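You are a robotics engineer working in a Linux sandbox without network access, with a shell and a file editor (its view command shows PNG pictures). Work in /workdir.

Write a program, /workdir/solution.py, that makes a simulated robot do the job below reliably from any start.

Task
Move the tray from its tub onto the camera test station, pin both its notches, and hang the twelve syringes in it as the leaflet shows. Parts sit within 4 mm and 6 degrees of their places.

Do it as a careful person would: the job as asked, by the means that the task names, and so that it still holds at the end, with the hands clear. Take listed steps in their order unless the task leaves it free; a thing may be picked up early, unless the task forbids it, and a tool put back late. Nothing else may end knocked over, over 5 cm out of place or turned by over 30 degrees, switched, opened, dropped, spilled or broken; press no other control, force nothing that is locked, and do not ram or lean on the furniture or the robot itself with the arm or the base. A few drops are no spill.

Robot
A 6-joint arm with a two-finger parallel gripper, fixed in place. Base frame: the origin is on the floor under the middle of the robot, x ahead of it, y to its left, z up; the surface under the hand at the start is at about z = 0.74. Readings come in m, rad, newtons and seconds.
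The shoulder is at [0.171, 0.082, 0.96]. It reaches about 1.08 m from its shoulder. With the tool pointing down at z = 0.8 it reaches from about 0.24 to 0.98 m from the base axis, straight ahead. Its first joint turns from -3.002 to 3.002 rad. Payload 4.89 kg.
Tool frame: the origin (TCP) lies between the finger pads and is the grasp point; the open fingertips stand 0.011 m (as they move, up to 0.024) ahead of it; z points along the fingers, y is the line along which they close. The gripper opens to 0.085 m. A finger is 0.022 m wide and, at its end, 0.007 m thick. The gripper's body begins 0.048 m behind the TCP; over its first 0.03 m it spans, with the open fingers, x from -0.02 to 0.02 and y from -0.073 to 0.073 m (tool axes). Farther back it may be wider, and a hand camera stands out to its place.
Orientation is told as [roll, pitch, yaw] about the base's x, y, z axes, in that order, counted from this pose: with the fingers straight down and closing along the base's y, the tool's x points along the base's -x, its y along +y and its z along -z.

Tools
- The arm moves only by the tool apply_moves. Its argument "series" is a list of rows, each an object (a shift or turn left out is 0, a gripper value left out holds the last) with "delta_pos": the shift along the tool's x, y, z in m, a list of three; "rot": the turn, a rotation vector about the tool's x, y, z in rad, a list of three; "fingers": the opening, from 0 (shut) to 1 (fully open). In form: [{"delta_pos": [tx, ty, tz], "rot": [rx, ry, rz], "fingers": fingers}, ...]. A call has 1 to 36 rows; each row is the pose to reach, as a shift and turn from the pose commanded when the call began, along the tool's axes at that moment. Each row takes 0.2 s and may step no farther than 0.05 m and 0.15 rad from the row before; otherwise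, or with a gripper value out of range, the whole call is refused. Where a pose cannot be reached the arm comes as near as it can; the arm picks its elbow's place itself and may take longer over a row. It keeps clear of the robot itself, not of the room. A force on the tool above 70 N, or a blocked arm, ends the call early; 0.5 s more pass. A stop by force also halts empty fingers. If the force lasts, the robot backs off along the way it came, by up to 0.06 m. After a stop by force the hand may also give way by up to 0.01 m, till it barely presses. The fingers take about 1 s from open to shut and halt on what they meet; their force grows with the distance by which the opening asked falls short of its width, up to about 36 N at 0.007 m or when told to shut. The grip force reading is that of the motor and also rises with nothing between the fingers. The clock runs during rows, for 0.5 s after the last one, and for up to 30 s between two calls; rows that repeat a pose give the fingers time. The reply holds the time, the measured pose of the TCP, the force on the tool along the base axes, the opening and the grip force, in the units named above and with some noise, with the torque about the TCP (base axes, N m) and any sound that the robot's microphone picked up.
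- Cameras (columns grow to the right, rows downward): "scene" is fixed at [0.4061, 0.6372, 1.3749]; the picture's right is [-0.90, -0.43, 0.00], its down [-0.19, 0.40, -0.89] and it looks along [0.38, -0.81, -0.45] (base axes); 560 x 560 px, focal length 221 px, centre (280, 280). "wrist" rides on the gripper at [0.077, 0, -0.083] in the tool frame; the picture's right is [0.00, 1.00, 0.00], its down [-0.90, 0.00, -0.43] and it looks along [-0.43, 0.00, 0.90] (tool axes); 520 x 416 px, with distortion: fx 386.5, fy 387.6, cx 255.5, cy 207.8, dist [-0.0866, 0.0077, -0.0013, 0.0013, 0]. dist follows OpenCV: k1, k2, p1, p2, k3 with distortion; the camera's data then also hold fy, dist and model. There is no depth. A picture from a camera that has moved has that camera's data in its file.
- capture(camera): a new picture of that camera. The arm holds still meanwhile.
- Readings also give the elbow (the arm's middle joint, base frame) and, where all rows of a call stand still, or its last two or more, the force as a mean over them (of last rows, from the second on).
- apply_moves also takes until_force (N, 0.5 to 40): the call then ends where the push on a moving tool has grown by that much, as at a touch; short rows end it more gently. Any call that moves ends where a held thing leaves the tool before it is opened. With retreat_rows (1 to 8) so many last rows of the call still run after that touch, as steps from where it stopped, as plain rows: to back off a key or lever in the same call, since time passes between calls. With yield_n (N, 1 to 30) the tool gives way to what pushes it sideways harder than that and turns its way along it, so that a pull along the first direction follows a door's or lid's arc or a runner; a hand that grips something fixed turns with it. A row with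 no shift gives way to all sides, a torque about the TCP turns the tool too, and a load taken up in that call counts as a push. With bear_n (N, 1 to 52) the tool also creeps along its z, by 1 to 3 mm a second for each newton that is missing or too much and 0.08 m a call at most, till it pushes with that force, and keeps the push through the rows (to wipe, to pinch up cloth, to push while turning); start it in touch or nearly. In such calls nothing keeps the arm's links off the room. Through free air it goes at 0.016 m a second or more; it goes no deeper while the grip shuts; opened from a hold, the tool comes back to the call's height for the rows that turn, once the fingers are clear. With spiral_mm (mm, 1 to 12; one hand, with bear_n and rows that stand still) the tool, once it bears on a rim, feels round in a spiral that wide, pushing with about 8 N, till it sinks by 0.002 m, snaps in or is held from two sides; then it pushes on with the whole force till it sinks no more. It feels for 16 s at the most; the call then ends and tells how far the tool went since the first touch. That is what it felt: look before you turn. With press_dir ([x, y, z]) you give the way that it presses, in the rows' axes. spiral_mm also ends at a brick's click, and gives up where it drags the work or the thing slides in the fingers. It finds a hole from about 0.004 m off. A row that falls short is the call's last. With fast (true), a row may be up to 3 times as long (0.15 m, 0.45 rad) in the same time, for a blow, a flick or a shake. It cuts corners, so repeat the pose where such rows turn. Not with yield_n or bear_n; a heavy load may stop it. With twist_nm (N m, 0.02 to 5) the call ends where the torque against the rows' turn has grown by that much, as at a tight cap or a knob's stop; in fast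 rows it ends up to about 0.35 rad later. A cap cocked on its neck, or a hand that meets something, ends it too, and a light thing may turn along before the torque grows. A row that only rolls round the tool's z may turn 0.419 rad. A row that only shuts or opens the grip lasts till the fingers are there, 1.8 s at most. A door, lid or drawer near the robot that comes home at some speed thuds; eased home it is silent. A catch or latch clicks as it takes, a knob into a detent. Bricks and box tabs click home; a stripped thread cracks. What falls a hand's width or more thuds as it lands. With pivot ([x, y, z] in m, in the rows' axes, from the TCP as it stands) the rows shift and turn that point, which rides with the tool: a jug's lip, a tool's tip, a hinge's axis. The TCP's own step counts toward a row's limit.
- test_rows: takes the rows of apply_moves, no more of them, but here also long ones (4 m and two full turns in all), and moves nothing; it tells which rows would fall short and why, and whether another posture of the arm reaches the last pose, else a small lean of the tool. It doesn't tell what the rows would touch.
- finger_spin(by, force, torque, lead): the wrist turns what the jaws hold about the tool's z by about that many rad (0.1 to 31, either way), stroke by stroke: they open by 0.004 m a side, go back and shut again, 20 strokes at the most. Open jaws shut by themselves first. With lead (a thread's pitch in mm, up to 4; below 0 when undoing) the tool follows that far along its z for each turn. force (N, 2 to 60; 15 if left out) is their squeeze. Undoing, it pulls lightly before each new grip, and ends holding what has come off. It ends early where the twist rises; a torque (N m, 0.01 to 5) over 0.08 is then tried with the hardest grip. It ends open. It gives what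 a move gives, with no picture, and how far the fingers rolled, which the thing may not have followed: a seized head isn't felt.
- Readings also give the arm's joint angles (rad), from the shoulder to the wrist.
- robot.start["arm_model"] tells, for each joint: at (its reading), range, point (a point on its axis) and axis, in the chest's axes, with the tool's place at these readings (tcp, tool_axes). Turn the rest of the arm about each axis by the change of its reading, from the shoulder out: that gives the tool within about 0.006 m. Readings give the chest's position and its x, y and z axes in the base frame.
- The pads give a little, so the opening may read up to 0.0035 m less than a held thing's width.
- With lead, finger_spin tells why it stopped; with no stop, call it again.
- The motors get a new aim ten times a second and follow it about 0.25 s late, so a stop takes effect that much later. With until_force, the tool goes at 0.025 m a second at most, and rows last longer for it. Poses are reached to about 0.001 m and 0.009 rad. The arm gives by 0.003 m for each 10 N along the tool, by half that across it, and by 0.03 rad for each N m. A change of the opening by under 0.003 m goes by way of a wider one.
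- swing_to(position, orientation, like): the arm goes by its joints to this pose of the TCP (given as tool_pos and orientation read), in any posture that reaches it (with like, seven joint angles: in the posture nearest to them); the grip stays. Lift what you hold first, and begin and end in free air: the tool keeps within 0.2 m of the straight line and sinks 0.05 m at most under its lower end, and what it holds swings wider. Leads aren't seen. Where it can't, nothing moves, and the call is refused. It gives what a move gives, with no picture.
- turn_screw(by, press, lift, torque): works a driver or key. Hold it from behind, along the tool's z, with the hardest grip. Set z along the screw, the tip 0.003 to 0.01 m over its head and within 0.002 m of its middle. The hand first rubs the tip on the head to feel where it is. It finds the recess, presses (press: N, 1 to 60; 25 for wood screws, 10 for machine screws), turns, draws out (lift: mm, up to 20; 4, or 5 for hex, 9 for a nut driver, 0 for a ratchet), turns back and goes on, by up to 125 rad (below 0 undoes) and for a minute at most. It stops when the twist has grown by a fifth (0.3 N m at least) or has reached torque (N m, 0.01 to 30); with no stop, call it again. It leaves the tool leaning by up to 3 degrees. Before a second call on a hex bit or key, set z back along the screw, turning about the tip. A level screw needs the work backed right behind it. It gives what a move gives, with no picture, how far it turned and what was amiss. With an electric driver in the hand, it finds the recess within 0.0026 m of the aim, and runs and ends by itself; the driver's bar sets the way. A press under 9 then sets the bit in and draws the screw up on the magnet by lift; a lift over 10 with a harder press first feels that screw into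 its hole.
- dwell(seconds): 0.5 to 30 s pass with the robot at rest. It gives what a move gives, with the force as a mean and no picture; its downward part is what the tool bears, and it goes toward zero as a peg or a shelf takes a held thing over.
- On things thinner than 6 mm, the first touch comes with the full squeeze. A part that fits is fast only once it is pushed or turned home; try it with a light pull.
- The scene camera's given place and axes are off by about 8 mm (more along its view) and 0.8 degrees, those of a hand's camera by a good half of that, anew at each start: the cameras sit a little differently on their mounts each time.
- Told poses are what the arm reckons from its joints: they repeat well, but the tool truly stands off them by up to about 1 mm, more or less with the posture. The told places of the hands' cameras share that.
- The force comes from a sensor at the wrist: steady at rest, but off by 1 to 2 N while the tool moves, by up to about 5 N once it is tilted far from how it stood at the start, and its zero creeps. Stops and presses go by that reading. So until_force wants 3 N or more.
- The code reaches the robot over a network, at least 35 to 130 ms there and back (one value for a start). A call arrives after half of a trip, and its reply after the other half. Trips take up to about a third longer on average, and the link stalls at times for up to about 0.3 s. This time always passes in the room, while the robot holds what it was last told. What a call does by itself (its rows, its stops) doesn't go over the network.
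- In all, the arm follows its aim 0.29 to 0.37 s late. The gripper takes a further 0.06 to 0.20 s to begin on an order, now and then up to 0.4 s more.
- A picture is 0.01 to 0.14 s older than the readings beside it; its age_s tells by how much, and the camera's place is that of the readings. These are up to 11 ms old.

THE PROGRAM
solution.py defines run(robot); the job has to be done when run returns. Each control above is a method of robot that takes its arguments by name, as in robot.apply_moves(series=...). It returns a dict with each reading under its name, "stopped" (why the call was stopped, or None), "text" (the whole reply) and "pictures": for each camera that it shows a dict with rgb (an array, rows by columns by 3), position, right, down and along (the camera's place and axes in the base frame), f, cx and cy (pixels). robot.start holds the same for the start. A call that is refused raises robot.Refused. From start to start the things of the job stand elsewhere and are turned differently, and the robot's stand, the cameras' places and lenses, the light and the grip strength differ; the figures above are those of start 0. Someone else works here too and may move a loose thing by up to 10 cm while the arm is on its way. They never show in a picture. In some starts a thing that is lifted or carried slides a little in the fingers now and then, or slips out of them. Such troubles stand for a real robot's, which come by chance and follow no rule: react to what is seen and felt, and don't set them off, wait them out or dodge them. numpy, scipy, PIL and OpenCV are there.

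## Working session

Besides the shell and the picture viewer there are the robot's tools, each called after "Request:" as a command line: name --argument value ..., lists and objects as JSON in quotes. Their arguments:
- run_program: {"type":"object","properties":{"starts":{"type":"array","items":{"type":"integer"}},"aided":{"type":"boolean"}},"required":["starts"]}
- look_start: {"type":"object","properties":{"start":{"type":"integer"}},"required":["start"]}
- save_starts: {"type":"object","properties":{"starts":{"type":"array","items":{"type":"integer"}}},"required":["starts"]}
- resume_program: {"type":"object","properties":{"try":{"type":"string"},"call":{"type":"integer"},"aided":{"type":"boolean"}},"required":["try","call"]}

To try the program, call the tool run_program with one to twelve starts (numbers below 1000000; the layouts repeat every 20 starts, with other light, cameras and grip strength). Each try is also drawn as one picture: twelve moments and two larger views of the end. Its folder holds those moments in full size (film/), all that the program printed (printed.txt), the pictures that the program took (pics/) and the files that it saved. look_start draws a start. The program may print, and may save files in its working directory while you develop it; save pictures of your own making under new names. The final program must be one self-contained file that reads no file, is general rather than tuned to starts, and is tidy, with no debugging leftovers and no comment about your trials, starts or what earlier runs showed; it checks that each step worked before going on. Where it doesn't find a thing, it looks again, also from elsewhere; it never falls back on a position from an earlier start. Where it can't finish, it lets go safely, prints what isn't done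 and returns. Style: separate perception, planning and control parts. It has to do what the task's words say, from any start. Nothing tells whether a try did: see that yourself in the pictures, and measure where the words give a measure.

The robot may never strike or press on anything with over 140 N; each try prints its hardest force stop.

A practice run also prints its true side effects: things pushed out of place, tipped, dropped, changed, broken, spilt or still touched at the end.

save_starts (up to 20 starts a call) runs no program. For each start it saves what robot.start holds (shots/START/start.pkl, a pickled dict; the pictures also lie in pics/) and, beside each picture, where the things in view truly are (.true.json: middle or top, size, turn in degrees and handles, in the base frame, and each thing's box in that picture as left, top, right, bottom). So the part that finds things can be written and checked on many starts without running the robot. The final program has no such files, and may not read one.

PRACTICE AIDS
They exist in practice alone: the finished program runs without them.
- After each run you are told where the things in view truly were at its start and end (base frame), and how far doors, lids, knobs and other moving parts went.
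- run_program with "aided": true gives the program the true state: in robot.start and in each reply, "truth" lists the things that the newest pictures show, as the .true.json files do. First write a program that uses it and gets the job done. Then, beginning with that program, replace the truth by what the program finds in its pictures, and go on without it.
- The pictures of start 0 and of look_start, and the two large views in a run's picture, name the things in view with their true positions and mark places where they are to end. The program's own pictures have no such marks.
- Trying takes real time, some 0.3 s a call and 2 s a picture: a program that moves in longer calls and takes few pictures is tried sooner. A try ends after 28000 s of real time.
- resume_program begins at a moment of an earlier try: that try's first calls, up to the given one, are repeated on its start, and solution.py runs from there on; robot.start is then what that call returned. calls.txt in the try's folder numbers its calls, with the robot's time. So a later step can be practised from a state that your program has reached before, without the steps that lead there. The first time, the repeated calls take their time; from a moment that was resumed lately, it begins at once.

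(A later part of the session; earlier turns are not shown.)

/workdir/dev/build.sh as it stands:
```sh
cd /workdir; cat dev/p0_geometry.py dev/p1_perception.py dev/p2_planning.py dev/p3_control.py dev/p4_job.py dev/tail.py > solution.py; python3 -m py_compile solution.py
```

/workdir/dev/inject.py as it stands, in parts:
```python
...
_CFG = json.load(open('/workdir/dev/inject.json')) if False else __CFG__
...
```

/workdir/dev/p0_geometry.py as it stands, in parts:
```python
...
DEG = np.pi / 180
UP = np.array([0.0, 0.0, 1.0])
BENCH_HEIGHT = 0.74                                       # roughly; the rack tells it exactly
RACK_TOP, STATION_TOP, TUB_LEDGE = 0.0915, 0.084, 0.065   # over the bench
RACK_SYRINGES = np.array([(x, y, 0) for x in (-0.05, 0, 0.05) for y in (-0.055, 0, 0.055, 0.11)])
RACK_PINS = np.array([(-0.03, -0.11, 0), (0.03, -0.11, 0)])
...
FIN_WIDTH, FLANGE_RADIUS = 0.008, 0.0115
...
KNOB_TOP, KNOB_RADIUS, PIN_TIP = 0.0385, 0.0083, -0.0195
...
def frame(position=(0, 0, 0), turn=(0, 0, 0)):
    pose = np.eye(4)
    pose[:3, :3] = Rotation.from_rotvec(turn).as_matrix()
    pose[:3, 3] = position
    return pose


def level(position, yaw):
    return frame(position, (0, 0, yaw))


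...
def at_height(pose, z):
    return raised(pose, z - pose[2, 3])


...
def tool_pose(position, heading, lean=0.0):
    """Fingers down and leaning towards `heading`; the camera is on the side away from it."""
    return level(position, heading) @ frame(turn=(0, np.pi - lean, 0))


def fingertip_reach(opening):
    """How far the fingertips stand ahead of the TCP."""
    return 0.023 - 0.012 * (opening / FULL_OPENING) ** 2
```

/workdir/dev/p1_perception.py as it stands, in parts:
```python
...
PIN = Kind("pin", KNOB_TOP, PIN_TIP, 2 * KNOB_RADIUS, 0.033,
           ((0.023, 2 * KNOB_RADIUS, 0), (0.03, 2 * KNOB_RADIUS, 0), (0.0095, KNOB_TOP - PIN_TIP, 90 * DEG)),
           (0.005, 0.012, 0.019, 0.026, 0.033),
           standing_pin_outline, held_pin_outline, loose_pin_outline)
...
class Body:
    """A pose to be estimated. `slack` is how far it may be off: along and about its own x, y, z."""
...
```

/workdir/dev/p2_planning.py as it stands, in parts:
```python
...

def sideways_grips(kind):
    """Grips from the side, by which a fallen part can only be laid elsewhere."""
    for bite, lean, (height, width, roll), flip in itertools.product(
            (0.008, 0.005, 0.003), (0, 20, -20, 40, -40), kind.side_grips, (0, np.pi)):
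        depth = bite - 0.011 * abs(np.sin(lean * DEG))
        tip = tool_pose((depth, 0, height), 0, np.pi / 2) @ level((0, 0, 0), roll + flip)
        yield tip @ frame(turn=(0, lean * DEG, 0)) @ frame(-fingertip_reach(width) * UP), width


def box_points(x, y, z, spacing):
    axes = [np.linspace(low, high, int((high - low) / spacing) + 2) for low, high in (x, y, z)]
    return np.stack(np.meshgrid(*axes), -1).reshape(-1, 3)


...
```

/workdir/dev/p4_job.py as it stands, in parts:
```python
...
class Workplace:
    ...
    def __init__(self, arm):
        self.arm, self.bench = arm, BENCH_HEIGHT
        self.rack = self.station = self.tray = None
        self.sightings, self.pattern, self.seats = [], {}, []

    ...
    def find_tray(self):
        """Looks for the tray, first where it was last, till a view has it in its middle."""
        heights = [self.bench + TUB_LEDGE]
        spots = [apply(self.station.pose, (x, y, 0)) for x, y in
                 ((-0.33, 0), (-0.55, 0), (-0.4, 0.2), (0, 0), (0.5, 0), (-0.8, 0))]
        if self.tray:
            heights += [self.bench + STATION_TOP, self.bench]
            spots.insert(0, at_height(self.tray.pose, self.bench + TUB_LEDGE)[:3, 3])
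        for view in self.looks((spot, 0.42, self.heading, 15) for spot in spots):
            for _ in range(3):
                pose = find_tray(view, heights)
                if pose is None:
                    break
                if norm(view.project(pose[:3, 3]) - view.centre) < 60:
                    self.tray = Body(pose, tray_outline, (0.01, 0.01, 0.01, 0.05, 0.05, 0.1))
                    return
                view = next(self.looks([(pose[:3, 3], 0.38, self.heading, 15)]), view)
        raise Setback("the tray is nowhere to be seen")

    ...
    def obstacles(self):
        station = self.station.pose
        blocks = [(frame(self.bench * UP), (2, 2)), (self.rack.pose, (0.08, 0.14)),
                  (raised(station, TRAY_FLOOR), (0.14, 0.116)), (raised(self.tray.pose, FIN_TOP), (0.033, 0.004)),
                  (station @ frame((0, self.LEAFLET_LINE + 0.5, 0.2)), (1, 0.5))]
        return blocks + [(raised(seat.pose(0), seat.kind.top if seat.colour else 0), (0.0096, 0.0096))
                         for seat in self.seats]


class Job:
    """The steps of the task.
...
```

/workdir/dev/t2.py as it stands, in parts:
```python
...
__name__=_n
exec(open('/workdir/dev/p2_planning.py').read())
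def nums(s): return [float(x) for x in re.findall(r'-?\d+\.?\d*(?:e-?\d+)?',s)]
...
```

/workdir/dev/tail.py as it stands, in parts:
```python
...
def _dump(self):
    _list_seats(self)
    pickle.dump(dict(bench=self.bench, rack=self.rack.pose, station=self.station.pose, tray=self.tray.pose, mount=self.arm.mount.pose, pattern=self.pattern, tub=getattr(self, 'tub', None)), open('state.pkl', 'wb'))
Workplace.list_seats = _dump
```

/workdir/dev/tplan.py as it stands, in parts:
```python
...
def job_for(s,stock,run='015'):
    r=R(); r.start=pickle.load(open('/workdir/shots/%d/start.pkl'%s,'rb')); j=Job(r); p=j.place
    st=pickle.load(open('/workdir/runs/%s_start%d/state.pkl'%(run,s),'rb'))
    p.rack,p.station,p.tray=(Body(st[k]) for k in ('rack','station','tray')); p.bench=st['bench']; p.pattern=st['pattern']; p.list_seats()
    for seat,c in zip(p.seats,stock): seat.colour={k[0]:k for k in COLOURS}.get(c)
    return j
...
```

```bash
cd /workdir; cat > dev/ed.py <<'EOF'
def edit(p,*pairs):
    p='/workdir/dev/'+p; s=open(p).read()
    for a,b in pairs:
        if isinstance(a,tuple): i=s.index(a[0]); a=s[i:s.index(a[1],i)]
        assert s.count(a)==1,a
        s=s.replace(a,b)
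    open(p,'w').write(s)
EOF
python3 - <<'EOF'
exec(open('/workdir/dev/ed.py').read())
edit('p1_perception.py',
 ("           ((0.023, 2 * KNOB_RADIUS, 0), (0.03, 2 * KNOB_RADIUS, 0), (0.0095, KNOB_TOP - PIN_TIP, 90 * DEG)),\n",
  "           ((0.023, 2 * KNOB_RADIUS, 0), (0.03, 2 * KNOB_RADIUS, 0), (0.0095, KNOB_TOP - PIN_TIP, 90 * DEG),\n            (-0.013, 0.009, 0), (0.002, 2 * FLANGE_RADIUS, 0)),\n"))
edit('p2_planning.py',
 (('def sideways_grips','def box_points'),'''def sideways_grips(kind):
    """Grips from the side, by which a fallen part can only be laid elsewhere."""
    for bite, lean, (height, width, roll), flip in itertools.product(
            (0.008, 0.005, 0.0025), (0, 20, -20, 40, -40), kind.side_grips, (0, np.pi)):
        contact = tool_pose((bite - 0.003 * abs(np.sin(lean * DEG)), 0, height), 0, np.pi / 2)
        hand = frame(turn=(0, lean * DEG, 0)) @ frame((0.008 * np.sign(lean), 0, -fingertip_reach(width)))
        yield contact @ level((0, 0, 0), roll + flip) @ hand, width


'''))
edit('p4_job.py',
 ("self.rack = self.station = self.tray = None","self.rack = self.station = self.tray = self.tub = None"),
 ('''                    self.tray = Body(pose, tray_outline, (0.01, 0.01, 0.01, 0.05, 0.05, 0.1))
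''','''                    self.tray = Body(pose, tray_outline, (0.01, 0.01, 0.01, 0.05, 0.05, 0.1))
                    self.tub = self.tub or Body(at_height(pose, self.bench + TUB_TOP))
'''),
 ("        blocks = [(frame(self.bench * UP), (2, 2)), (self.rack.pose, (0.08, 0.14)),\n","        blocks = [(frame(self.bench * UP), (2, 2)), (self.rack.pose, (0.08, 0.14)), (self.tub.pose, (0.138, 0.124)),\n"))
edit('p0_geometry.py',("RACK_TOP, STATION_TOP, TUB_LEDGE = 0.0915, 0.084, 0.065   # over the bench\n","RACK_TOP, STATION_TOP = 0.0915, 0.084                     # over the bench\nTUB_LEDGE, TUB_TOP = 0.065, 0.096\n"))
edit('tail.py',("tub=getattr(self, 'tub', None)","tub=self.tub.pose"))
edit('tplan.py',("p.bench=st['bench'];","p.bench=st['bench']; p.tub=Body(st['tub'] if st.get('tub') is not None else frame((5,5,0)));"))
EOF
cat >> dev/inject.py <<'EOF'
class _Stop(Exception): pass
_old_transfer = Job.transfer
def _transfer(self, source, target):
    if _CFG.get('stop') == source.kind.name: raise _Stop()
    return _old_transfer(self, source, target)
Job.transfer = _transfer
_run2 = run
def run(robot):
    try: _run2(robot)
    except _Stop: print('stopped as planned')
EOF
python3 dev/tplan.py; sh dev/bi.sh "dict(pin=0.8, each=1, most=1, lift=0.0, seed=2, stop='syringe')"
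```

```text
pin 4 [-0.011 -0.044  0.017]
    a fallen pin lies where the fingers can't get at it 0.9
pin 11 [0.101 0.014 0.018]
    None [-17.865   0.    -13.   ] 0.009 lean 90 tilt 10 0.3
    [-0.03 -0.11  0.  ] [-18.339   0.     33.374] 0.0166 lean 50 tilt 44 0.0
pin 16 [-0.218  0.004 -0.074]
    None [-17.865   0.    -13.   ] 0.009 lean 90 tilt 10 0.3
    [-0.03 -0.11  0.  ] [-18.339   0.     33.374] 0.0166 lean 50 tilt 44 0.0
pin 13 [ 0.245 -0.082  0.019]
    None [-17.865   0.    -13.   ] 0.009 lean 90 tilt 9 0.2
    [-0.03 -0.11  0.  ] [-18.339   0.     33.374] 0.0166 lean 50 tilt 44 0.0
```

Request:
run_program --starts '[0,1,2,3,4,5,6,7,9,10,12,16]' --aided true

```text
start 0: the program ran to its end; ended at 1139 s after 528 calls; force stops 0; side effects: none; picture: runs/017_start0/film.png
truly, at the start (base frame, m): wide-bore test tray middle [1.042, 0.114, 0.826], turned -151.0 degrees; locating pin middle [0.548, -0.216, 0.841], turned 45.0 degrees; locating pin middle [0.506, -0.258, 0.841], turned 45.0 degrees; red test syringe middle [0.718, -0.357, 0.815], turned 45.0 degrees; red test syringe middle [0.679, -0.318, 0.815], turned 45.0 degrees; red test syringe middle [0.64, -0.279, 0.815], turned 45.0 degrees; red test syringe middle [0.601, -0.24, 0.815], turned 45.0 degrees; blue test syringe middle [0.682, -0.392, 0.815], turned 45.0 degrees; blue test syringe middle [0.643, -0.354, 0.815], turned 45.0 degrees; blue test syringe middle [0.605, -0.315, 0.815], turned 45.0 degrees; blue test syringe middle [0.566, -0.276, 0.815], turned 45.0 degrees; green test syringe middle [0.647, -0.428, 0.815], turned 45.0 degrees; green test syringe middle [0.608, -0.389, 0.815], turned 45.0 degrees; green test syringe middle [0.569, -0.35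, 0.815], turned 45.0 degrees; green test syringe middle [0.53, -0.311, 0.815], turned 45.0 degrees
truly, at the end (base frame, m): wide-bore test tray middle [0.794, -0.124, 0.845], turned -135.0 degrees; locating pin middle [0.58, -0.2, 0.756], turned -57.0 degrees; locating pin middle [0.881, -0.038, 0.834], turned 45.0 degrees; red test syringe middle [0.718, -0.357, 0.815], turned 45.0 degrees; red test syringe middle [0.679, -0.318, 0.815], turned 45.0 degrees; red test syringe middle [0.64, -0.279, 0.815], turned 45.0 degrees; red test syringe middle [0.601, -0.24, 0.815], turned 45.0 degrees; blue test syringe middle [0.682, -0.392, 0.815], turned 45.0 degrees; blue test syringe middle [0.643, -0.354, 0.815], turned 45.0 degrees; blue test syringe middle [0.605, -0.315, 0.815], turned 45.0 degrees; blue test syringe middle [0.566, -0.276, 0.815], turned 45.0 degrees; green test syringe middle [0.53, -0.311, 0.815], turned 45.0 degrees
Setback: the tray doesn't lie true on the station
Setback: the held thing left the tool (injected)
Setback: a fallen pin is caught
Setback: a fallen pin lies where the fingers can't get at it
Setback: a fallen pin lies where the fingers can't get at it
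Setback: a fallen pin lies where the fingers can't get at it
Setback: a fallen pin lies where the fingers can't get at it
Setback: a part isn't in its place
Setback: a part isn't in its place
Setback: a part isn't in its place
Setback: a part isn't in its place
Setback: a part isn't in its place
Gave up. Not done: the yellow pin in the right notch; the red syringe in row 1, nest 1; the blue syringe in row 1, nest 3; the green syringe in row 1, nest 5; the green syringe in row 2, nest 2; the red syringe in row 2, nest 4; the blue syringe in row 2, nest 6; the blue syringe in row 3, nest 1; the green syringe in row 3, nest 3; the red syringe in row 3, nest 5; the red syringe in row 4, nest 2; the green syringe in row 4, nest 4; the blue syringe in row 4, nest 6

start 1: the program ran to its end; ended at 366 s after 173 calls; force stops 0; side effects: none; picture: runs/017_start1/film.png
truly, at the start (base frame, m): wide-bore test tray middle [0.946, 0.162, 0.826], turned -105.0 degrees; locating pin middle [0.442, -0.18, 0.841], turned 45.0 degrees; locating pin middle [0.4, -0.223, 0.841], turned 45.0 degrees; red test syringe middle [0.612, -0.322, 0.815], turned 45.0 degrees; red test syringe middle [0.573, -0.283, 0.815], turned 45.0 degrees; red test syringe middle [0.534, -0.244, 0.815], turned 45.0 degrees; red test syringe middle [0.495, -0.205, 0.815], turned 45.0 degrees; blue test syringe middle [0.576, -0.357, 0.815], turned 45.0 degrees; blue test syringe middle [0.537, -0.318, 0.815], turned 45.0 degrees; blue test syringe middle [0.499, -0.279, 0.815], turned 45.0 degrees; blue test syringe middle [0.46, -0.24, 0.815], turned 45.0 degrees; green test syringe middle [0.541, -0.392, 0.815], turned 45.0 degrees; green test syringe middle [0.502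, -0.354, 0.815], turned 45.0 degrees; green test syringe middle [0.463, -0.315, 0.815], turned 45.0 degrees; green test syringe middle [0.424, -0.276, 0.815], turned 45.0 degrees; green clean-room t-shirt middle [0.255, -0.686, 0.76], its own corners (two of the hem, then the upper outer ends) [[0.02, -0.582, 0.742], [0.22, -0.611, 0.741], [0.287, -0.673, 0.758], [0.049, -0.52, 0.745]], the middle of its top edge [0.302, -0.589, 0.747], 24% lying open
truly, at the end (base frame, m): wide-bore test tray middle [0.689, -0.088, 0.845], turned -135.0 degrees; locating pin middle [0.775, -0.003, 0.834], turned -45.0 degrees; locating pin middle [0.604, -0.173, 0.834], turned 45.0 degrees; red test syringe middle [0.612, -0.322, 0.815], turned 45.0 degrees; red test syringe middle [0.573, -0.283, 0.815], turned 45.0 degrees; red test syringe middle [0.534, -0.244, 0.815], turned 45.0 degrees; red test syringe middle [0.495, -0.205, 0.815], turned 45.0 degrees; blue test syringe middle [0.576, -0.357, 0.815], turned 45.0 degrees; blue test syringe middle [0.537, -0.318, 0.815], turned 45.0 degrees; blue test syringe middle [0.499, -0.279, 0.815], turned 45.0 degrees; blue test syringe middle [0.46, -0.24, 0.815], turned 45.0 degrees; green test syringe middle [0.541, -0.392, 0.815], turned 45.0 degrees; green test syringe middle [0.502, -0.354, 0.815], turned 45.0 degrees; green test syringe middle [0.463, -0.315, 0.815], turned 45.0 degrees; green test syringe middle [0.424, -0.276, 0.815], turned 45.0 degrees; leaflet middle [0.883, -0.412, 0.873], turned -130.0 degrees
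Setback: the held thing left the tool (injected)
Setback: the arm fell short of its goal
stopped as planned

start 2: the program ran to its end; ended at 820 s after 397 calls; force stops 0; side effects: none; picture: runs/017_start2/film.png
truly, at the start (base frame, m): wide-bore test tray middle [0.98, -0.095, 0.826], turned -135.0 degrees; locating pin middle [0.477, -0.357, 0.841], turned 45.0 degrees; locating pin middle [0.435, -0.4, 0.841], turned 45.0 degrees; red test syringe middle [0.647, -0.499, 0.815], turned 45.0 degrees; red test syringe middle [0.608, -0.46, 0.815], turned 45.0 degrees; red test syringe middle [0.569, -0.421, 0.815], turned 45.0 degrees; red test syringe middle [0.53, -0.382, 0.815], turned 45.0 degrees; blue test syringe middle [0.612, -0.534, 0.815], turned 45.0 degrees; blue test syringe middle [0.573, -0.495, 0.815], turned 45.0 degrees; blue test syringe middle [0.534, -0.456, 0.815], turned 45.0 degrees; blue test syringe middle [0.495, -0.417, 0.815], turned 45.0 degrees; green test syringe middle [0.576, -0.569, 0.815], turned 45.0 degrees; green test syringe middle [0.537, -0.53, 0.815], turned 45.0 degrees; green test syringe middle [0.499, -0.491, 0.815], turned 45.0 degrees; green test syringe middle [0.46, -0.453, 0.815], turned 45.0 degrees
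truly, at the end (base frame, m): wide-bore test tray middle [0.725, -0.265, 0.845], turned -135.0 degrees; locating pin middle [0.559, -0.314, 0.769], turned 51.0 degrees; locating pin middle [0.811, -0.18, 0.834], turned 45.0 degrees; red test syringe middle [0.647, -0.499, 0.815], turned 45.0 degrees; red test syringe middle [0.608, -0.46, 0.815], turned 45.0 degrees; red test syringe middle [0.569, -0.421, 0.815], turned 45.0 degrees; red test syringe middle [0.53, -0.382, 0.815], turned 45.0 degrees; blue test syringe middle [0.612, -0.534, 0.815], turned 45.0 degrees; blue test syringe middle [0.573, -0.495, 0.815], turned 45.0 degrees; blue test syringe middle [0.534, -0.456, 0.815], turned 45.0 degrees; blue test syringe middle [0.495, -0.417, 0.815], turned 45.0 degrees; green test syringe middle [0.576, -0.569, 0.815], turned 45.0 degrees; green test syringe middle [0.537, -0.53, 0.815], turned 45.0 degrees; green test syringe middle [0.499, -0.491, 0.815], turned 45.0 degrees; green test syringe middle [0.46, -0.453, 0.815], turned 45.0 degrees; test tray tub middle [0.98, -0.095, 0.788], turned -135.0 degrees
Setback: the held thing left the tool (injected)
Setback: a fallen pin lies where the fingers can't get at it
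Setback: a fallen pin lies where the fingers can't get at it
Setback: a fallen pin lies where the fingers can't get at it
Setback: a fallen pin lies where the fingers can't get at it
Setback: a fallen pin lies where the fingers can't get at it
Setback: a fallen pin lies where the fingers can't get at it
Setback: a part isn't in its place
Setback: a part isn't in its place
Setback: a part isn't in its place
Setback: a part isn't in its place
Setback: a part isn't in its place
Gave up. Not done: the yellow pin in the right notch; the red syringe in row 1, nest 1; the blue syringe in row 1, nest 3; the green syringe in row 1, nest 5; the green syringe in row 2, nest 2; the red syringe in row 2, nest 4; the blue syringe in row 2, nest 6; the blue syringe in row 3, nest 1; the green syringe in row 3, nest 3; the red syringe in row 3, nest 5; the red syringe in row 4, nest 2; the green syringe in row 4, nest 4; the blue syringe in row 4, nest 6

start 3: the program ran to its end; ended at 254 s after 140 calls; force stops 0; side effects: none; picture: runs/017_start3/film.png
truly, at the start (base frame, m): wide-bore test tray middle [0.974, 0.125, 0.826], turned -150.0 degrees; locating pin middle [0.442, -0.18, 0.841], turned 45.0 degrees; locating pin middle [0.4, -0.223, 0.841], turned 45.0 degrees; red test syringe middle [0.612, -0.322, 0.815], turned 45.0 degrees; red test syringe middle [0.573, -0.283, 0.815], turned 45.0 degrees; red test syringe middle [0.534, -0.244, 0.815], turned 45.0 degrees; red test syringe middle [0.495, -0.205, 0.815], turned 45.0 degrees; blue test syringe middle [0.576, -0.357, 0.815], turned 45.0 degrees; blue test syringe middle [0.537, -0.318, 0.815], turned 45.0 degrees; blue test syringe middle [0.499, -0.279, 0.815], turned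 45.0 degrees; blue test syringe middle [0.46, -0.24, 0.815], turned 45.0 degrees; green test syringe middle [0.541, -0.392, 0.815], turned 45.0 degrees; green test syringe middle [0.502, -0.354, 0.815], turned 45.0 degrees; green test syringe middle [0.463, -0.315, 0.815], turned 45.0 degrees; green test syringe middle [0.424, -0.276, 0.815], turned 45.0 degrees
truly, at the end (base frame, m): wide-bore test tray middle [0.689, -0.09, 0.845], turned -135.0 degrees; locating pin middle [0.398, -0.141, 0.751], turned -118.0 degrees; locating pin middle [0.4, -0.223, 0.841], turned 45.0 degrees; red test syringe middle [0.612, -0.322, 0.815], turned 45.0 degrees; red test syringe middle [0.573, -0.283, 0.815], turned 45.0 degrees; red test syringe middle [0.534, -0.244, 0.815], turned 45.0 degrees; red test syringe middle [0.495, -0.205, 0.815], turned 45.0 degrees; blue test syringe middle [0.576, -0.357, 0.815], turned 45.0 degrees; blue test syringe middle [0.537, -0.318, 0.815], turned 45.0 degrees; blue test syringe middle [0.499, -0.279, 0.815], turned 45.0 degrees; blue test syringe middle [0.46, -0.24, 0.815], turned 45.0 degrees; green test syringe middle [0.541, -0.392, 0.815], turned 45.0 degrees; green test syringe middle [0.502, -0.354, 0.815], turned 45.0 degrees; green test syringe middle [0.463, -0.315, 0.815], turned 45.0 degrees; green test syringe middle [0.424, -0.276, 0.815], turned 45.0 degrees
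Setback: the held thing left the tool (injected)
Setback: the arm fell short of its goal
Setback: the arm fell short of its goal
Setback: the arm fell short of its goal
Setback: the arm fell short of its goal
Setback: the arm fell short of its goal
Setback: the arm fell short of its goal
Gave up. Not done: the yellow pin in the left notch; the yellow pin in the right notch; the red syringe in row 1, nest 1; the blue syringe in row 1, nest 3; the green syringe in row 1, nest 5; the green syringe in row 2, nest 2; the red syringe in row 2, nest 4; the blue syringe in row 2, nest 6; the blue syringe in row 3, nest 1; the green syringe in row 3, nest 3; the red syringe in row 3, nest 5; the red syringe in row 4, nest 2; the green syringe in row 4, nest 4; the blue syringe in row 4, nest 6

start 4: the program ran to its end; ended at 986 s after 447 calls; force stops 0; side effects: ts pin0 on the floor; picture: runs/017_start4/film.png
truly, at the start (base frame, m): wide-bore test tray middle [0.925, 0.099, 0.826], turned -132.0 degrees; locating pin middle [0.407, -0.216, 0.841], turned 45.0 degrees; locating pin middle [0.364, -0.258, 0.841], turned 45.0 degrees; red test syringe middle [0.576, -0.357, 0.815], turned 45.0 degrees; red test syringe middle [0.537, -0.318, 0.815], turned 45.0 degrees; red test syringe middle [0.499, -0.279, 0.815], turned 45.0 degrees; red test syringe middle [0.46, -0.24, 0.815], turned 45.0 degrees; blue test syringe middle [0.541, -0.392, 0.815], turned 45.0 degrees; blue test syringe middle [0.502, -0.354, 0.815], turned 45.0 degrees; blue test syringe middle [0.463, -0.315, 0.815], turned 45.0 degrees; blue test syringe middle [0.424, -0.276, 0.815], turned 45.0 degrees; green test syringe middle [0.506, -0.428, 0.815], turned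 45.0 degrees; green test syringe middle [0.467, -0.389, 0.815], turned 45.0 degrees; green test syringe middle [0.428, -0.35, 0.815], turned 45.0 degrees; green test syringe middle [0.389, -0.311, 0.815], turned 45.0 degrees
truly, at the end (base frame, m): wide-bore test tray middle [0.655, -0.124, 0.845], turned -135.0 degrees; locating pin middle [0.389, -0.274, 0.011], turned 104.0 degrees; locating pin middle [0.739, -0.038, 0.834], turned 46.0 degrees; red test syringe middle [0.576, -0.357, 0.815], turned 45.0 degrees; red test syringe middle [0.537, -0.318, 0.815], turned 45.0 degrees; red test syringe middle [0.499, -0.279, 0.815], turned 45.0 degrees; red test syringe middle [0.46, -0.24, 0.815], turned 45.0 degrees; blue test syringe middle [0.541, -0.392, 0.815], turned 45.0 degrees; blue test syringe middle [0.502, -0.354, 0.815], turned 45.0 degrees; blue test syringe middle [0.463, -0.315, 0.815], turned 45.0 degrees; blue test syringe middle [0.424, -0.276, 0.815], turned 45.0 degrees; green test syringe middle [0.506, -0.428, 0.815], turned 45.0 degrees; green test syringe middle [0.389, -0.311, 0.815], turned 45.0 degrees
Setback: the held thing left the tool (injected)
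Setback: the fingers didn't shut on the right thing
Setback: the arm fell short of its goal
Setback: the arm fell short of its goal
Setback: a part isn't in its place
Setback: a part isn't in its place
Setback: a part isn't in its place
Setback: a part isn't in its place
Setback: a part isn't in its place
Gave up. Not done: the yellow pin in the right notch; the red syringe in row 1, nest 1; the blue syringe in row 1, nest 3; the green syringe in row 1, nest 5; the green syringe in row 2, nest 2; the red syringe in row 2, nest 4; the blue syringe in row 2, nest 6; the blue syringe in row 3, nest 1; the green syringe in row 3, nest 3; the red syringe in row 3, nest 5; the red syringe in row 4, nest 2; the green syringe in row 4, nest 4; the blue syringe in row 4, nest 6

start 5: the program ran to its end; ended at 797 s after 399 calls; force stops 0; side effects: none; picture: runs/017_start5/film.png
truly, at the start (base frame, m): wide-bore test tray middle [0.988, 0.048, 0.826], turned -132.0 degrees; locating pin middle [0.477, -0.286, 0.841], turned 45.0 degrees; locating pin middle [0.435, -0.329, 0.841], turned 45.0 degrees; red test syringe middle [0.647, -0.428, 0.815], turned 45.0 degrees; red test syringe middle [0.608, -0.389, 0.815], turned 45.0 degrees; red test syringe middle [0.569, -0.35, 0.815], turned 45.0 degrees; red test syringe middle [0.53, -0.311, 0.815], turned 45.0 degrees; blue test syringe middle [0.612, -0.463, 0.815], turned 45.0 degrees; blue test syringe middle [0.573, -0.424, 0.815], turned 45.0 degrees; blue test syringe middle [0.495, -0.346, 0.815], turned 45.0 degrees; green test syringe middle [0.576, -0.499, 0.815], turned 45.0 degrees; green test syringe middle [0.537, -0.46, 0.815], turned 45.0 degrees; green test syringe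 middle [0.499, -0.421, 0.815], turned 45.0 degrees; green test syringe middle [0.46, -0.382, 0.815], turned 45.0 degrees; green clean-room t-shirt middle [0.291, -0.792, 0.76], its own corners (two of the hem, then the upper outer ends) [[0.055, -0.688, 0.742], [0.255, -0.717, 0.741], [0.322, -0.779, 0.758], [0.085, -0.626, 0.745]], the middle of its top edge [0.338, -0.695, 0.747], 24% lying open
truly, at the end (base frame, m): wide-bore test tray middle [0.725, -0.194, 0.845], turned -135.0 degrees; locating pin middle [0.598, -0.313, 0.752], turned 93.0 degrees; locating pin middle [0.81, -0.109, 0.834], turned 45.0 degrees; red test syringe middle [0.647, -0.428, 0.815], turned 45.0 degrees; red test syringe middle [0.608, -0.389, 0.815], turned 45.0 degrees; red test syringe middle [0.569, -0.35, 0.815], turned 45.0 degrees; red test syringe middle [0.53, -0.311, 0.815], turned 45.0 degrees; blue test syringe middle [0.612, -0.463, 0.815], turned 45.0 degrees; blue test syringe middle [0.573, -0.424, 0.815], turned 45.0 degrees; blue test syringe middle [0.534, -0.385, 0.815], turned 45.0 degrees; blue test syringe middle [0.495, -0.346, 0.815], turned 45.0 degrees; green test syringe middle [0.46, -0.382, 0.815], turned 45.0 degrees
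Setback: the held thing left the tool (injected)
Setback: a fallen pin lies where the fingers can't get at it
Setback: a fallen pin lies where the fingers can't get at it
Setback: a fallen pin lies where the fingers can't get at it
Setback: a fallen pin lies where the fingers can't get at it
Setback: a fallen pin lies where the fingers can't get at it
Setback: a fallen pin lies where the fingers can't get at it
Setback: a part isn't in its place
Setback: a part isn't in its place
Setback: a part isn't in its place
Setback: a part isn't in its place
Setback: a part isn't in its place
Gave up. Not done: the yellow pin in the right notch; the red syringe in row 1, nest 1; the blue syringe in row 1, nest 3; the green syringe in row 1, nest 5; the green syringe in row 2, nest 2; the red syringe in row 2, nest 4; the blue syringe in row 2, nest 6; the blue syringe in row 3, nest 1; the green syringe in row 3, nest 3; the red syringe in row 3, nest 5; the red syringe in row 4, nest 2; the green syringe in row 4, nest 4; the blue syringe in row 4, nest 6

start 6: the program ran to its end; ended at 266 s after 137 calls; force stops 0; side effects: none; picture: runs/017_start6/film.png
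truly, at the start (base frame, m): wide-bore test tray middle [0.877, 0.065, 0.826], turned -143.0 degrees; locating pin middle [0.407, -0.286, 0.841], turned 45.0 degrees; locating pin middle [0.364, -0.329, 0.841], turned 45.0 degrees; red test syringe middle [0.576, -0.428, 0.815], turned 45.0 degrees; red test syringe middle [0.537, -0.389, 0.815], turned 45.0 degrees; red test syringe middle [0.499, -0.35, 0.815], turned 45.0 degrees; red test syringe middle [0.46, -0.311, 0.815], turned 45.0 degrees; blue test syringe middle [0.541, -0.463, 0.815], turned 45.0 degrees; blue test syringe middle [0.502, -0.424, 0.815], turned 45.0 degrees; blue test syringe middle [0.463, -0.385, 0.815], turned 45.0 degrees; blue test syringe middle [0.424, -0.346, 0.815], turned 45.0 degrees; green test syringe middle [0.506, -0.499, 0.815], turned 45.0 degrees; green test syringe middle [0.467, -0.46, 0.815], turned 45.0 degrees; green test syringe middle [0.428, -0.421, 0.815], turned 45.0 degrees; green test syringe middle [0.389, -0.382, 0.815], turned 45.0 degrees
truly, at the end (base frame, m): wide-bore test tray middle [0.654, -0.194, 0.845], turned -135.0 degrees; locating pin middle [0.74, -0.109, 0.834], turned 45.0 degrees; locating pin middle [0.569, -0.28, 0.834], turned 10.0 degrees; red test syringe middle [0.576, -0.428, 0.815], turned 45.0 degrees; red test syringe middle [0.537, -0.389, 0.815], turned 45.0 degrees; red test syringe middle [0.499, -0.35, 0.815], turned 45.0 degrees; red test syringe middle [0.46, -0.311, 0.815], turned 45.0 degrees; blue test syringe middle [0.541, -0.463, 0.815], turned 45.0 degrees; blue test syringe middle [0.502, -0.424, 0.815], turned 45.0 degrees; blue test syringe middle [0.463, -0.385, 0.815], turned 45.0 degrees; blue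 test syringe middle [0.424, -0.346, 0.815], turned 45.0 degrees; green test syringe middle [0.506, -0.499, 0.815], turned 45.0 degrees; green test syringe middle [0.467, -0.46, 0.815], turned 45.0 degrees; green test syringe middle [0.428, -0.421, 0.815], turned 45.0 degrees; green test syringe middle [0.389, -0.382, 0.815], turned 45.0 degrees; leaflet middle [0.832, -0.502, 0.873], turned -141.0 degrees
Setback: the held thing left the tool (injected)
stopped as planned

start 7: the program ran to its end; ended at 1300 s after 622 calls; force stops 0; side effects: none; picture: runs/017_start7/film.png
truly, at the start (base frame, m): wide-bore test tray middle [1.053, 0.119, 0.826], turned -145.0 degrees; locating pin middle [0.548, -0.216, 0.841], turned 45.0 degrees; locating pin middle [0.506, -0.258, 0.841], turned 45.0 degrees; red test syringe middle [0.679, -0.318, 0.815], turned 45.0 degrees; red test syringe middle [0.64, -0.279, 0.815], turned 45.0 degrees; red test syringe middle [0.601, -0.241, 0.815], turned 45.0 degrees; blue test syringe middle [0.643, -0.354, 0.815], turned 45.0 degrees; blue test syringe middle [0.605, -0.315, 0.815], turned 45.0 degrees; blue test syringe middle [0.566, -0.276, 0.815], turned 45.0 degrees; green test syringe middle [0.647, -0.428, 0.815], turned 45.0 degrees; green test syringe middle [0.608, -0.389, 0.815], turned 45.0 degrees; green test syringe middle [0.569, -0.35, 0.815], turned 45.0 degrees; green test syringe middle [0.53, -0.311, 0.815], turned 45.0 degrees
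truly, at the end (base frame, m): wide-bore test tray middle [0.795, -0.124, 0.845], turned -135.0 degrees; locating pin middle [0.881, -0.039, 0.834], turned 45.0 degrees; red test syringe middle [0.718, -0.357, 0.815], turned 45.0 degrees; red test syringe middle [0.679, -0.318, 0.815], turned 45.0 degrees; red test syringe middle [0.64, -0.279, 0.815], turned 39.0 degrees; red test syringe middle [0.601, -0.241, 0.815], turned 45.0 degrees; blue test syringe middle [0.682, -0.393, 0.815], turned 45.0 degrees; blue test syringe middle [0.643, -0.354, 0.815], turned 45.0 degrees; blue test syringe middle [0.605, -0.315, 0.815], turned 45.0 degrees; blue test syringe middle [0.566, -0.276, 0.815], turned 45.0 degrees; green test syringe middle [0.647, -0.428, 0.815], turned 45.0 degrees; green test syringe middle [0.608, -0.389, 0.815], turned 45.0 degrees; green test syringe middle [0.569, -0.35, 0.815], turned 45.0 degrees; green test syringe middle [0.53, -0.311, 0.815], turned 45.0 degrees
Setback: the held thing left the tool (injected)
Setback: a yellow pin is nowhere to be seen
Setback: a yellow pin is nowhere to be seen
Setback: a yellow pin is nowhere to be seen
Setback: a yellow pin is nowhere to be seen
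Setback: a yellow pin is nowhere to be seen
Setback: a yellow pin is nowhere to be seen
Setback: a part isn't in its place
Setback: a part isn't in its place
Setback: a part isn't in its place
Setback: a part isn't in its place
Setback: a part isn't in its place
Gave up. Not done: the yellow pin in the right notch; the red syringe in row 1, nest 1; the blue syringe in row 1, nest 3; the green syringe in row 1, nest 5; the green syringe in row 2, nest 2; the red syringe in row 2, nest 4; the blue syringe in row 2, nest 6; the blue syringe in row 3, nest 1; the green syringe in row 3, nest 3; the red syringe in row 3, nest 5; the red syringe in row 4, nest 2; the green syringe in row 4, nest 4; the blue syringe in row 4, nest 6

start 9: the program ran to its end; ended at 902 s after 447 calls; force stops 0; side effects: none; picture: runs/017_start9/film.png
truly, at the start (base frame, m): wide-bore test tray middle [0.897, 0.03, 0.826], turned -128.0 degrees; locating pin middle [0.442, -0.322, 0.841], turned 45.0 degrees; locating pin middle [0.4, -0.364, 0.841], turned 45.0 degrees; red test syringe middle [0.612, -0.463, 0.815], turned 45.0 degrees; red test syringe middle [0.573, -0.424, 0.815], turned 45.0 degrees; red test syringe middle [0.534, -0.385, 0.815], turned 45.0 degrees; red test syringe middle [0.495, -0.346, 0.815], turned 45.0 degrees; blue test syringe middle [0.576, -0.499, 0.815], turned 45.0 degrees; blue test syringe middle [0.537, -0.46, 0.815], turned 45.0 degrees; blue test syringe middle [0.499, -0.421, 0.815], turned 45.0 degrees; blue test syringe middle [0.46, -0.382, 0.815], turned 45.0 degrees; green test syringe middle [0.541, -0.534, 0.815], turned 45.0 degrees; green test syringe middle [0.502, -0.495, 0.815], turned 45.0 degrees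; green test syringe middle [0.463, -0.456, 0.815], turned 45.0 degrees; green test syringe middle [0.424, -0.417, 0.815], turned 45.0 degrees
truly, at the end (base frame, m): wide-bore test tray middle [0.69, -0.23, 0.845], turned -135.0 degrees; locating pin middle [0.973, -0.179, 0.751], turned 90.0 degrees; locating pin middle [0.775, -0.144, 0.834], turned 45.0 degrees; red test syringe middle [0.612, -0.463, 0.815], turned 45.0 degrees; red test syringe middle [0.573, -0.424, 0.815], turned 45.0 degrees; red test syringe middle [0.534, -0.385, 0.815], turned 45.0 degrees; red test syringe middle [0.495, -0.346, 0.815], turned 45.0 degrees; blue test syringe middle [0.576, -0.499, 0.815], turned 45.0 degrees; blue test syringe middle [0.537, -0.46, 0.815], turned 45.0 degrees; blue test syringe middle [0.499, -0.421, 0.815], turned 45.0 degrees; blue test syringe middle [0.46, -0.382, 0.815], turned 45.0 degrees; green test syringe middle [0.541, -0.534, 0.815], turned 45.0 degrees; green test syringe middle [0.502, -0.495, 0.815], turned 45.0 degrees; green test syringe middle [0.463, -0.456, 0.815], turned 45.0 degrees; green test syringe middle [0.424, -0.417, 0.815], turned 45.0 degrees; test tray tub middle [0.897, 0.03, 0.788], turned -128.0 degrees
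Setback: the held thing left the tool (injected)
Setback: a fallen pin lies where the fingers can't get at it
Setback: a fallen pin lies where the fingers can't get at it
Setback: a fallen pin lies where the fingers can't get at it
Setback: a fallen pin lies where the fingers can't get at it
Setback: a fallen pin lies where the fingers can't get at it
Setback: a fallen pin lies where the fingers can't get at it
Setback: a part isn't in its place
Setback: a part isn't in its place
Setback: a part isn't in its place
Setback: a part isn't in its place
Setback: a part isn't in its place
Gave up. Not done: the yellow pin in the right notch; the red syringe in row 1, nest 1; the blue syringe in row 1, nest 3; the green syringe in row 1, nest 5; the green syringe in row 2, nest 2; the red syringe in row 2, nest 4; the blue syringe in row 2, nest 6; the blue syringe in row 3, nest 1; the green syringe in row 3, nest 3; the red syringe in row 3, nest 5; the red syringe in row 4, nest 2; the green syringe in row 4, nest 4; the blue syringe in row 4, nest 6

start 10: the program ran to its end; ended at 802 s after 398 calls; force stops 0; side effects: none; picture: runs/017_start10/film.png
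truly, at the start (base frame, m): wide-bore test tray middle [0.943, 0.118, 0.826], turned -144.0 degrees; locating pin middle [0.477, -0.216, 0.841], turned 45.0 degrees; locating pin middle [0.435, -0.258, 0.841], turned 45.0 degrees; red test syringe middle [0.647, -0.357, 0.815], turned 45.0 degrees; red test syringe middle [0.608, -0.318, 0.815], turned 45.0 degrees; red test syringe middle [0.569, -0.279, 0.815], turned 45.0 degrees; red test syringe middle [0.53, -0.241, 0.815], turned 45.0 degrees; blue test syringe middle [0.612, -0.393, 0.815], turned 45.0 degrees; blue test syringe middle [0.573, -0.354, 0.815], turned 45.0 degrees; blue test syringe middle [0.534, -0.315, 0.815], turned 45.0 degrees; blue test syringe middle [0.495, -0.276, 0.815], turned 45.0 degrees; green test syringe middle [0.576, -0.428, 0.815], turned 45.0 degrees; green test syringe middle [0.537, -0.389, 0.815], turned 45.0 degrees; green test syringe middle [0.498, -0.35, 0.815], turned 45.0 degrees; green test syringe middle [0.46, -0.311, 0.815], turned 45.0 degrees
truly, at the end (base frame, m): wide-bore test tray middle [0.724, -0.124, 0.845], turned -135.0 degrees; locating pin middle [0.513, -0.184, 0.756], turned -144.0 degrees; locating pin middle [0.81, -0.038, 0.834], turned 45.0 degrees; red test syringe middle [0.647, -0.357, 0.815], turned 45.0 degrees; red test syringe middle [0.608, -0.318, 0.815], turned 45.0 degrees; red test syringe middle [0.569, -0.279, 0.815], turned 45.0 degrees; red test syringe middle [0.53, -0.241, 0.815], turned 45.0 degrees; blue test syringe middle [0.612, -0.393, 0.815], turned 45.0 degrees; blue test syringe middle [0.573, -0.354, 0.815], turned 45.0 degrees; blue test syringe middle [0.534, -0.315, 0.815], turned 45.0 degrees;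 blue test syringe middle [0.495, -0.276, 0.815], turned 45.0 degrees; green test syringe middle [0.576, -0.428, 0.815], turned 45.0 degrees; green test syringe middle [0.537, -0.389, 0.815], turned 45.0 degrees; green test syringe middle [0.498, -0.35, 0.815], turned 45.0 degrees; green test syringe middle [0.46, -0.311, 0.815], turned 45.0 degrees; test tray tub middle [0.943, 0.118, 0.788], turned -144.0 degrees
Setback: the held thing left the tool (injected)
Setback: a fallen pin lies where the fingers can't get at it
Setback: a fallen pin lies where the fingers can't get at it
Setback: a fallen pin lies where the fingers can't get at it
Setback: a fallen pin lies where the fingers can't get at it
Setback: a fallen pin lies where the fingers can't get at it
Setback: a fallen pin lies where the fingers can't get at it
Setback: a part isn't in its place
Setback: a part isn't in its place
Setback: a part isn't in its place
Setback: a part isn't in its place
Setback: a part isn't in its place
Gave up. Not done: the yellow pin in the right notch; the red syringe in row 1, nest 1; the blue syringe in row 1, nest 3; the green syringe in row 1, nest 5; the green syringe in row 2, nest 2; the red syringe in row 2, nest 4; the blue syringe in row 2, nest 6; the blue syringe in row 3, nest 1; the green syringe in row 3, nest 3; the red syringe in row 3, nest 5; the red syringe in row 4, nest 2; the green syringe in row 4, nest 4; the blue syringe in row 4, nest 6

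start 12: the program ran to its end; ended at 1006 s after 453 calls; force stops 0; side effects: none; picture: runs/017_start12/film.png
truly, at the start (base frame, m): wide-bore test tray middle [0.95, 0.086, 0.826], turned -144.0 degrees; locating pin middle [0.407, -0.216, 0.841], turned 45.0 degrees; locating pin middle [0.364, -0.258, 0.841], turned 45.0 degrees; red test syringe middle [0.576, -0.357, 0.815], turned 45.0 degrees; red test syringe middle [0.537, -0.318, 0.815], turned 45.0 degrees; red test syringe middle [0.498, -0.279, 0.815], turned 45.0 degrees; red test syringe middle [0.46, -0.241, 0.815], turned 45.0 degrees; blue test syringe middle [0.541, -0.393, 0.815], turned 45.0 degrees; blue test syringe middle [0.502, -0.354, 0.815], turned 45.0 degrees; blue test syringe middle [0.463, -0.315, 0.815], turned 45.0 degrees; blue test syringe middle [0.424, -0.276, 0.815], turned 45.0 degrees; green test syringe middle [0.428, -0.35, 0.815], turned 45.0 degrees; green test syringe middle [0.389, -0.311, 0.815], turned 45.0 degrees
truly, at the end (base frame, m): wide-bore test tray middle [0.654, -0.123, 0.845], turned -135.0 degrees; locating pin middle [0.413, -0.207, 0.843], turned 132.0 degrees; locating pin middle [0.739, -0.038, 0.834], turned 44.0 degrees; red test syringe middle [0.576, -0.357, 0.815], turned 45.0 degrees; red test syringe middle [0.537, -0.318, 0.815], turned 45.0 degrees; red test syringe middle [0.498, -0.279, 0.815], turned 45.0 degrees; red test syringe middle [0.46, -0.241, 0.815], turned 45.0 degrees; blue test syringe middle [0.541, -0.393, 0.815], turned 45.0 degrees; blue test syringe middle [0.502, -0.354, 0.815], turned 45.0 degrees; blue test syringe middle [0.463, -0.315, 0.815], turned 45.0 degrees; blue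 test syringe middle [0.424, -0.276, 0.815], turned 45.0 degrees; green test syringe middle [0.428, -0.35, 0.815], turned 45.0 degrees; green test syringe middle [0.389, -0.311, 0.815], turned 30.0 degrees
Setback: the held thing left the tool (injected)
Setback: the arm fell short of its goal
Setback: the arm fell short of its goal
Setback: the fingers didn't shut on the right thing
Setback: a part isn't in its place
Setback: a part isn't in its place
Setback: a part isn't in its place
Setback: a part isn't in its place
Setback: a part isn't in its place
Gave up. Not done: the yellow pin in the right notch; the red syringe in row 1, nest 1; the blue syringe in row 1, nest 3; the green syringe in row 1, nest 5; the green syringe in row 2, nest 2; the red syringe in row 2, nest 4; the blue syringe in row 2, nest 6; the blue syringe in row 3, nest 1; the green syringe in row 3, nest 3; the red syringe in row 3, nest 5; the red syringe in row 4, nest 2; the green syringe in row 4, nest 4; the blue syringe in row 4, nest 6

start 16: the program ran to its end; ended at 153 s after 79 calls; force stops 0; side effects: none; picture: runs/017_start16/film.png
truly, at the start (base frame, m): wide-bore test tray middle [0.652, 0.209, 0.826], turned -101.0 degrees; locating pin middle [0.49, -0.365, 0.841], turned 90.0 degrees; red test syringe middle [0.71, -0.345, 0.815], turned 90.0 degrees; red test syringe middle [0.655, -0.345, 0.815], turned 90.0 degrees; red test syringe middle [0.6, -0.345, 0.815], turned 90.0 degrees; red test syringe middle [0.545, -0.345, 0.815], turned 90.0 degrees; blue test syringe middle [0.71, -0.395, 0.815], turned 90.0 degrees; test tray tub middle [0.652, 0.209, 0.788], turned -101.0 degrees
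truly, at the end (base frame, m): wide-bore test tray middle [0.6, -0.124, 0.845], turned -90.0 degrees; locating pin middle [0.6, -0.004, 0.834], turned 90.0 degrees; locating pin middle [0.6, -0.246, 0.834], turned 90.0 degrees; red test syringe middle [0.71, -0.345, 0.815], turned 90.0 degrees; red test syringe middle [0.655, -0.345, 0.815], turned 90.0 degrees; red test syringe middle [0.6, -0.345, 0.815], turned 90.0 degrees; red test syringe middle [0.545, -0.345, 0.815], turned 90.0 degrees; blue test syringe middle [0.71, -0.395, 0.815], turned 90.0 degrees; blue test syringe middle [0.655, -0.395, 0.815], turned 90.0 degrees; leaflet middle [0.933, -0.046, 0.873], turned -87.0 degrees
stopped as planned
```

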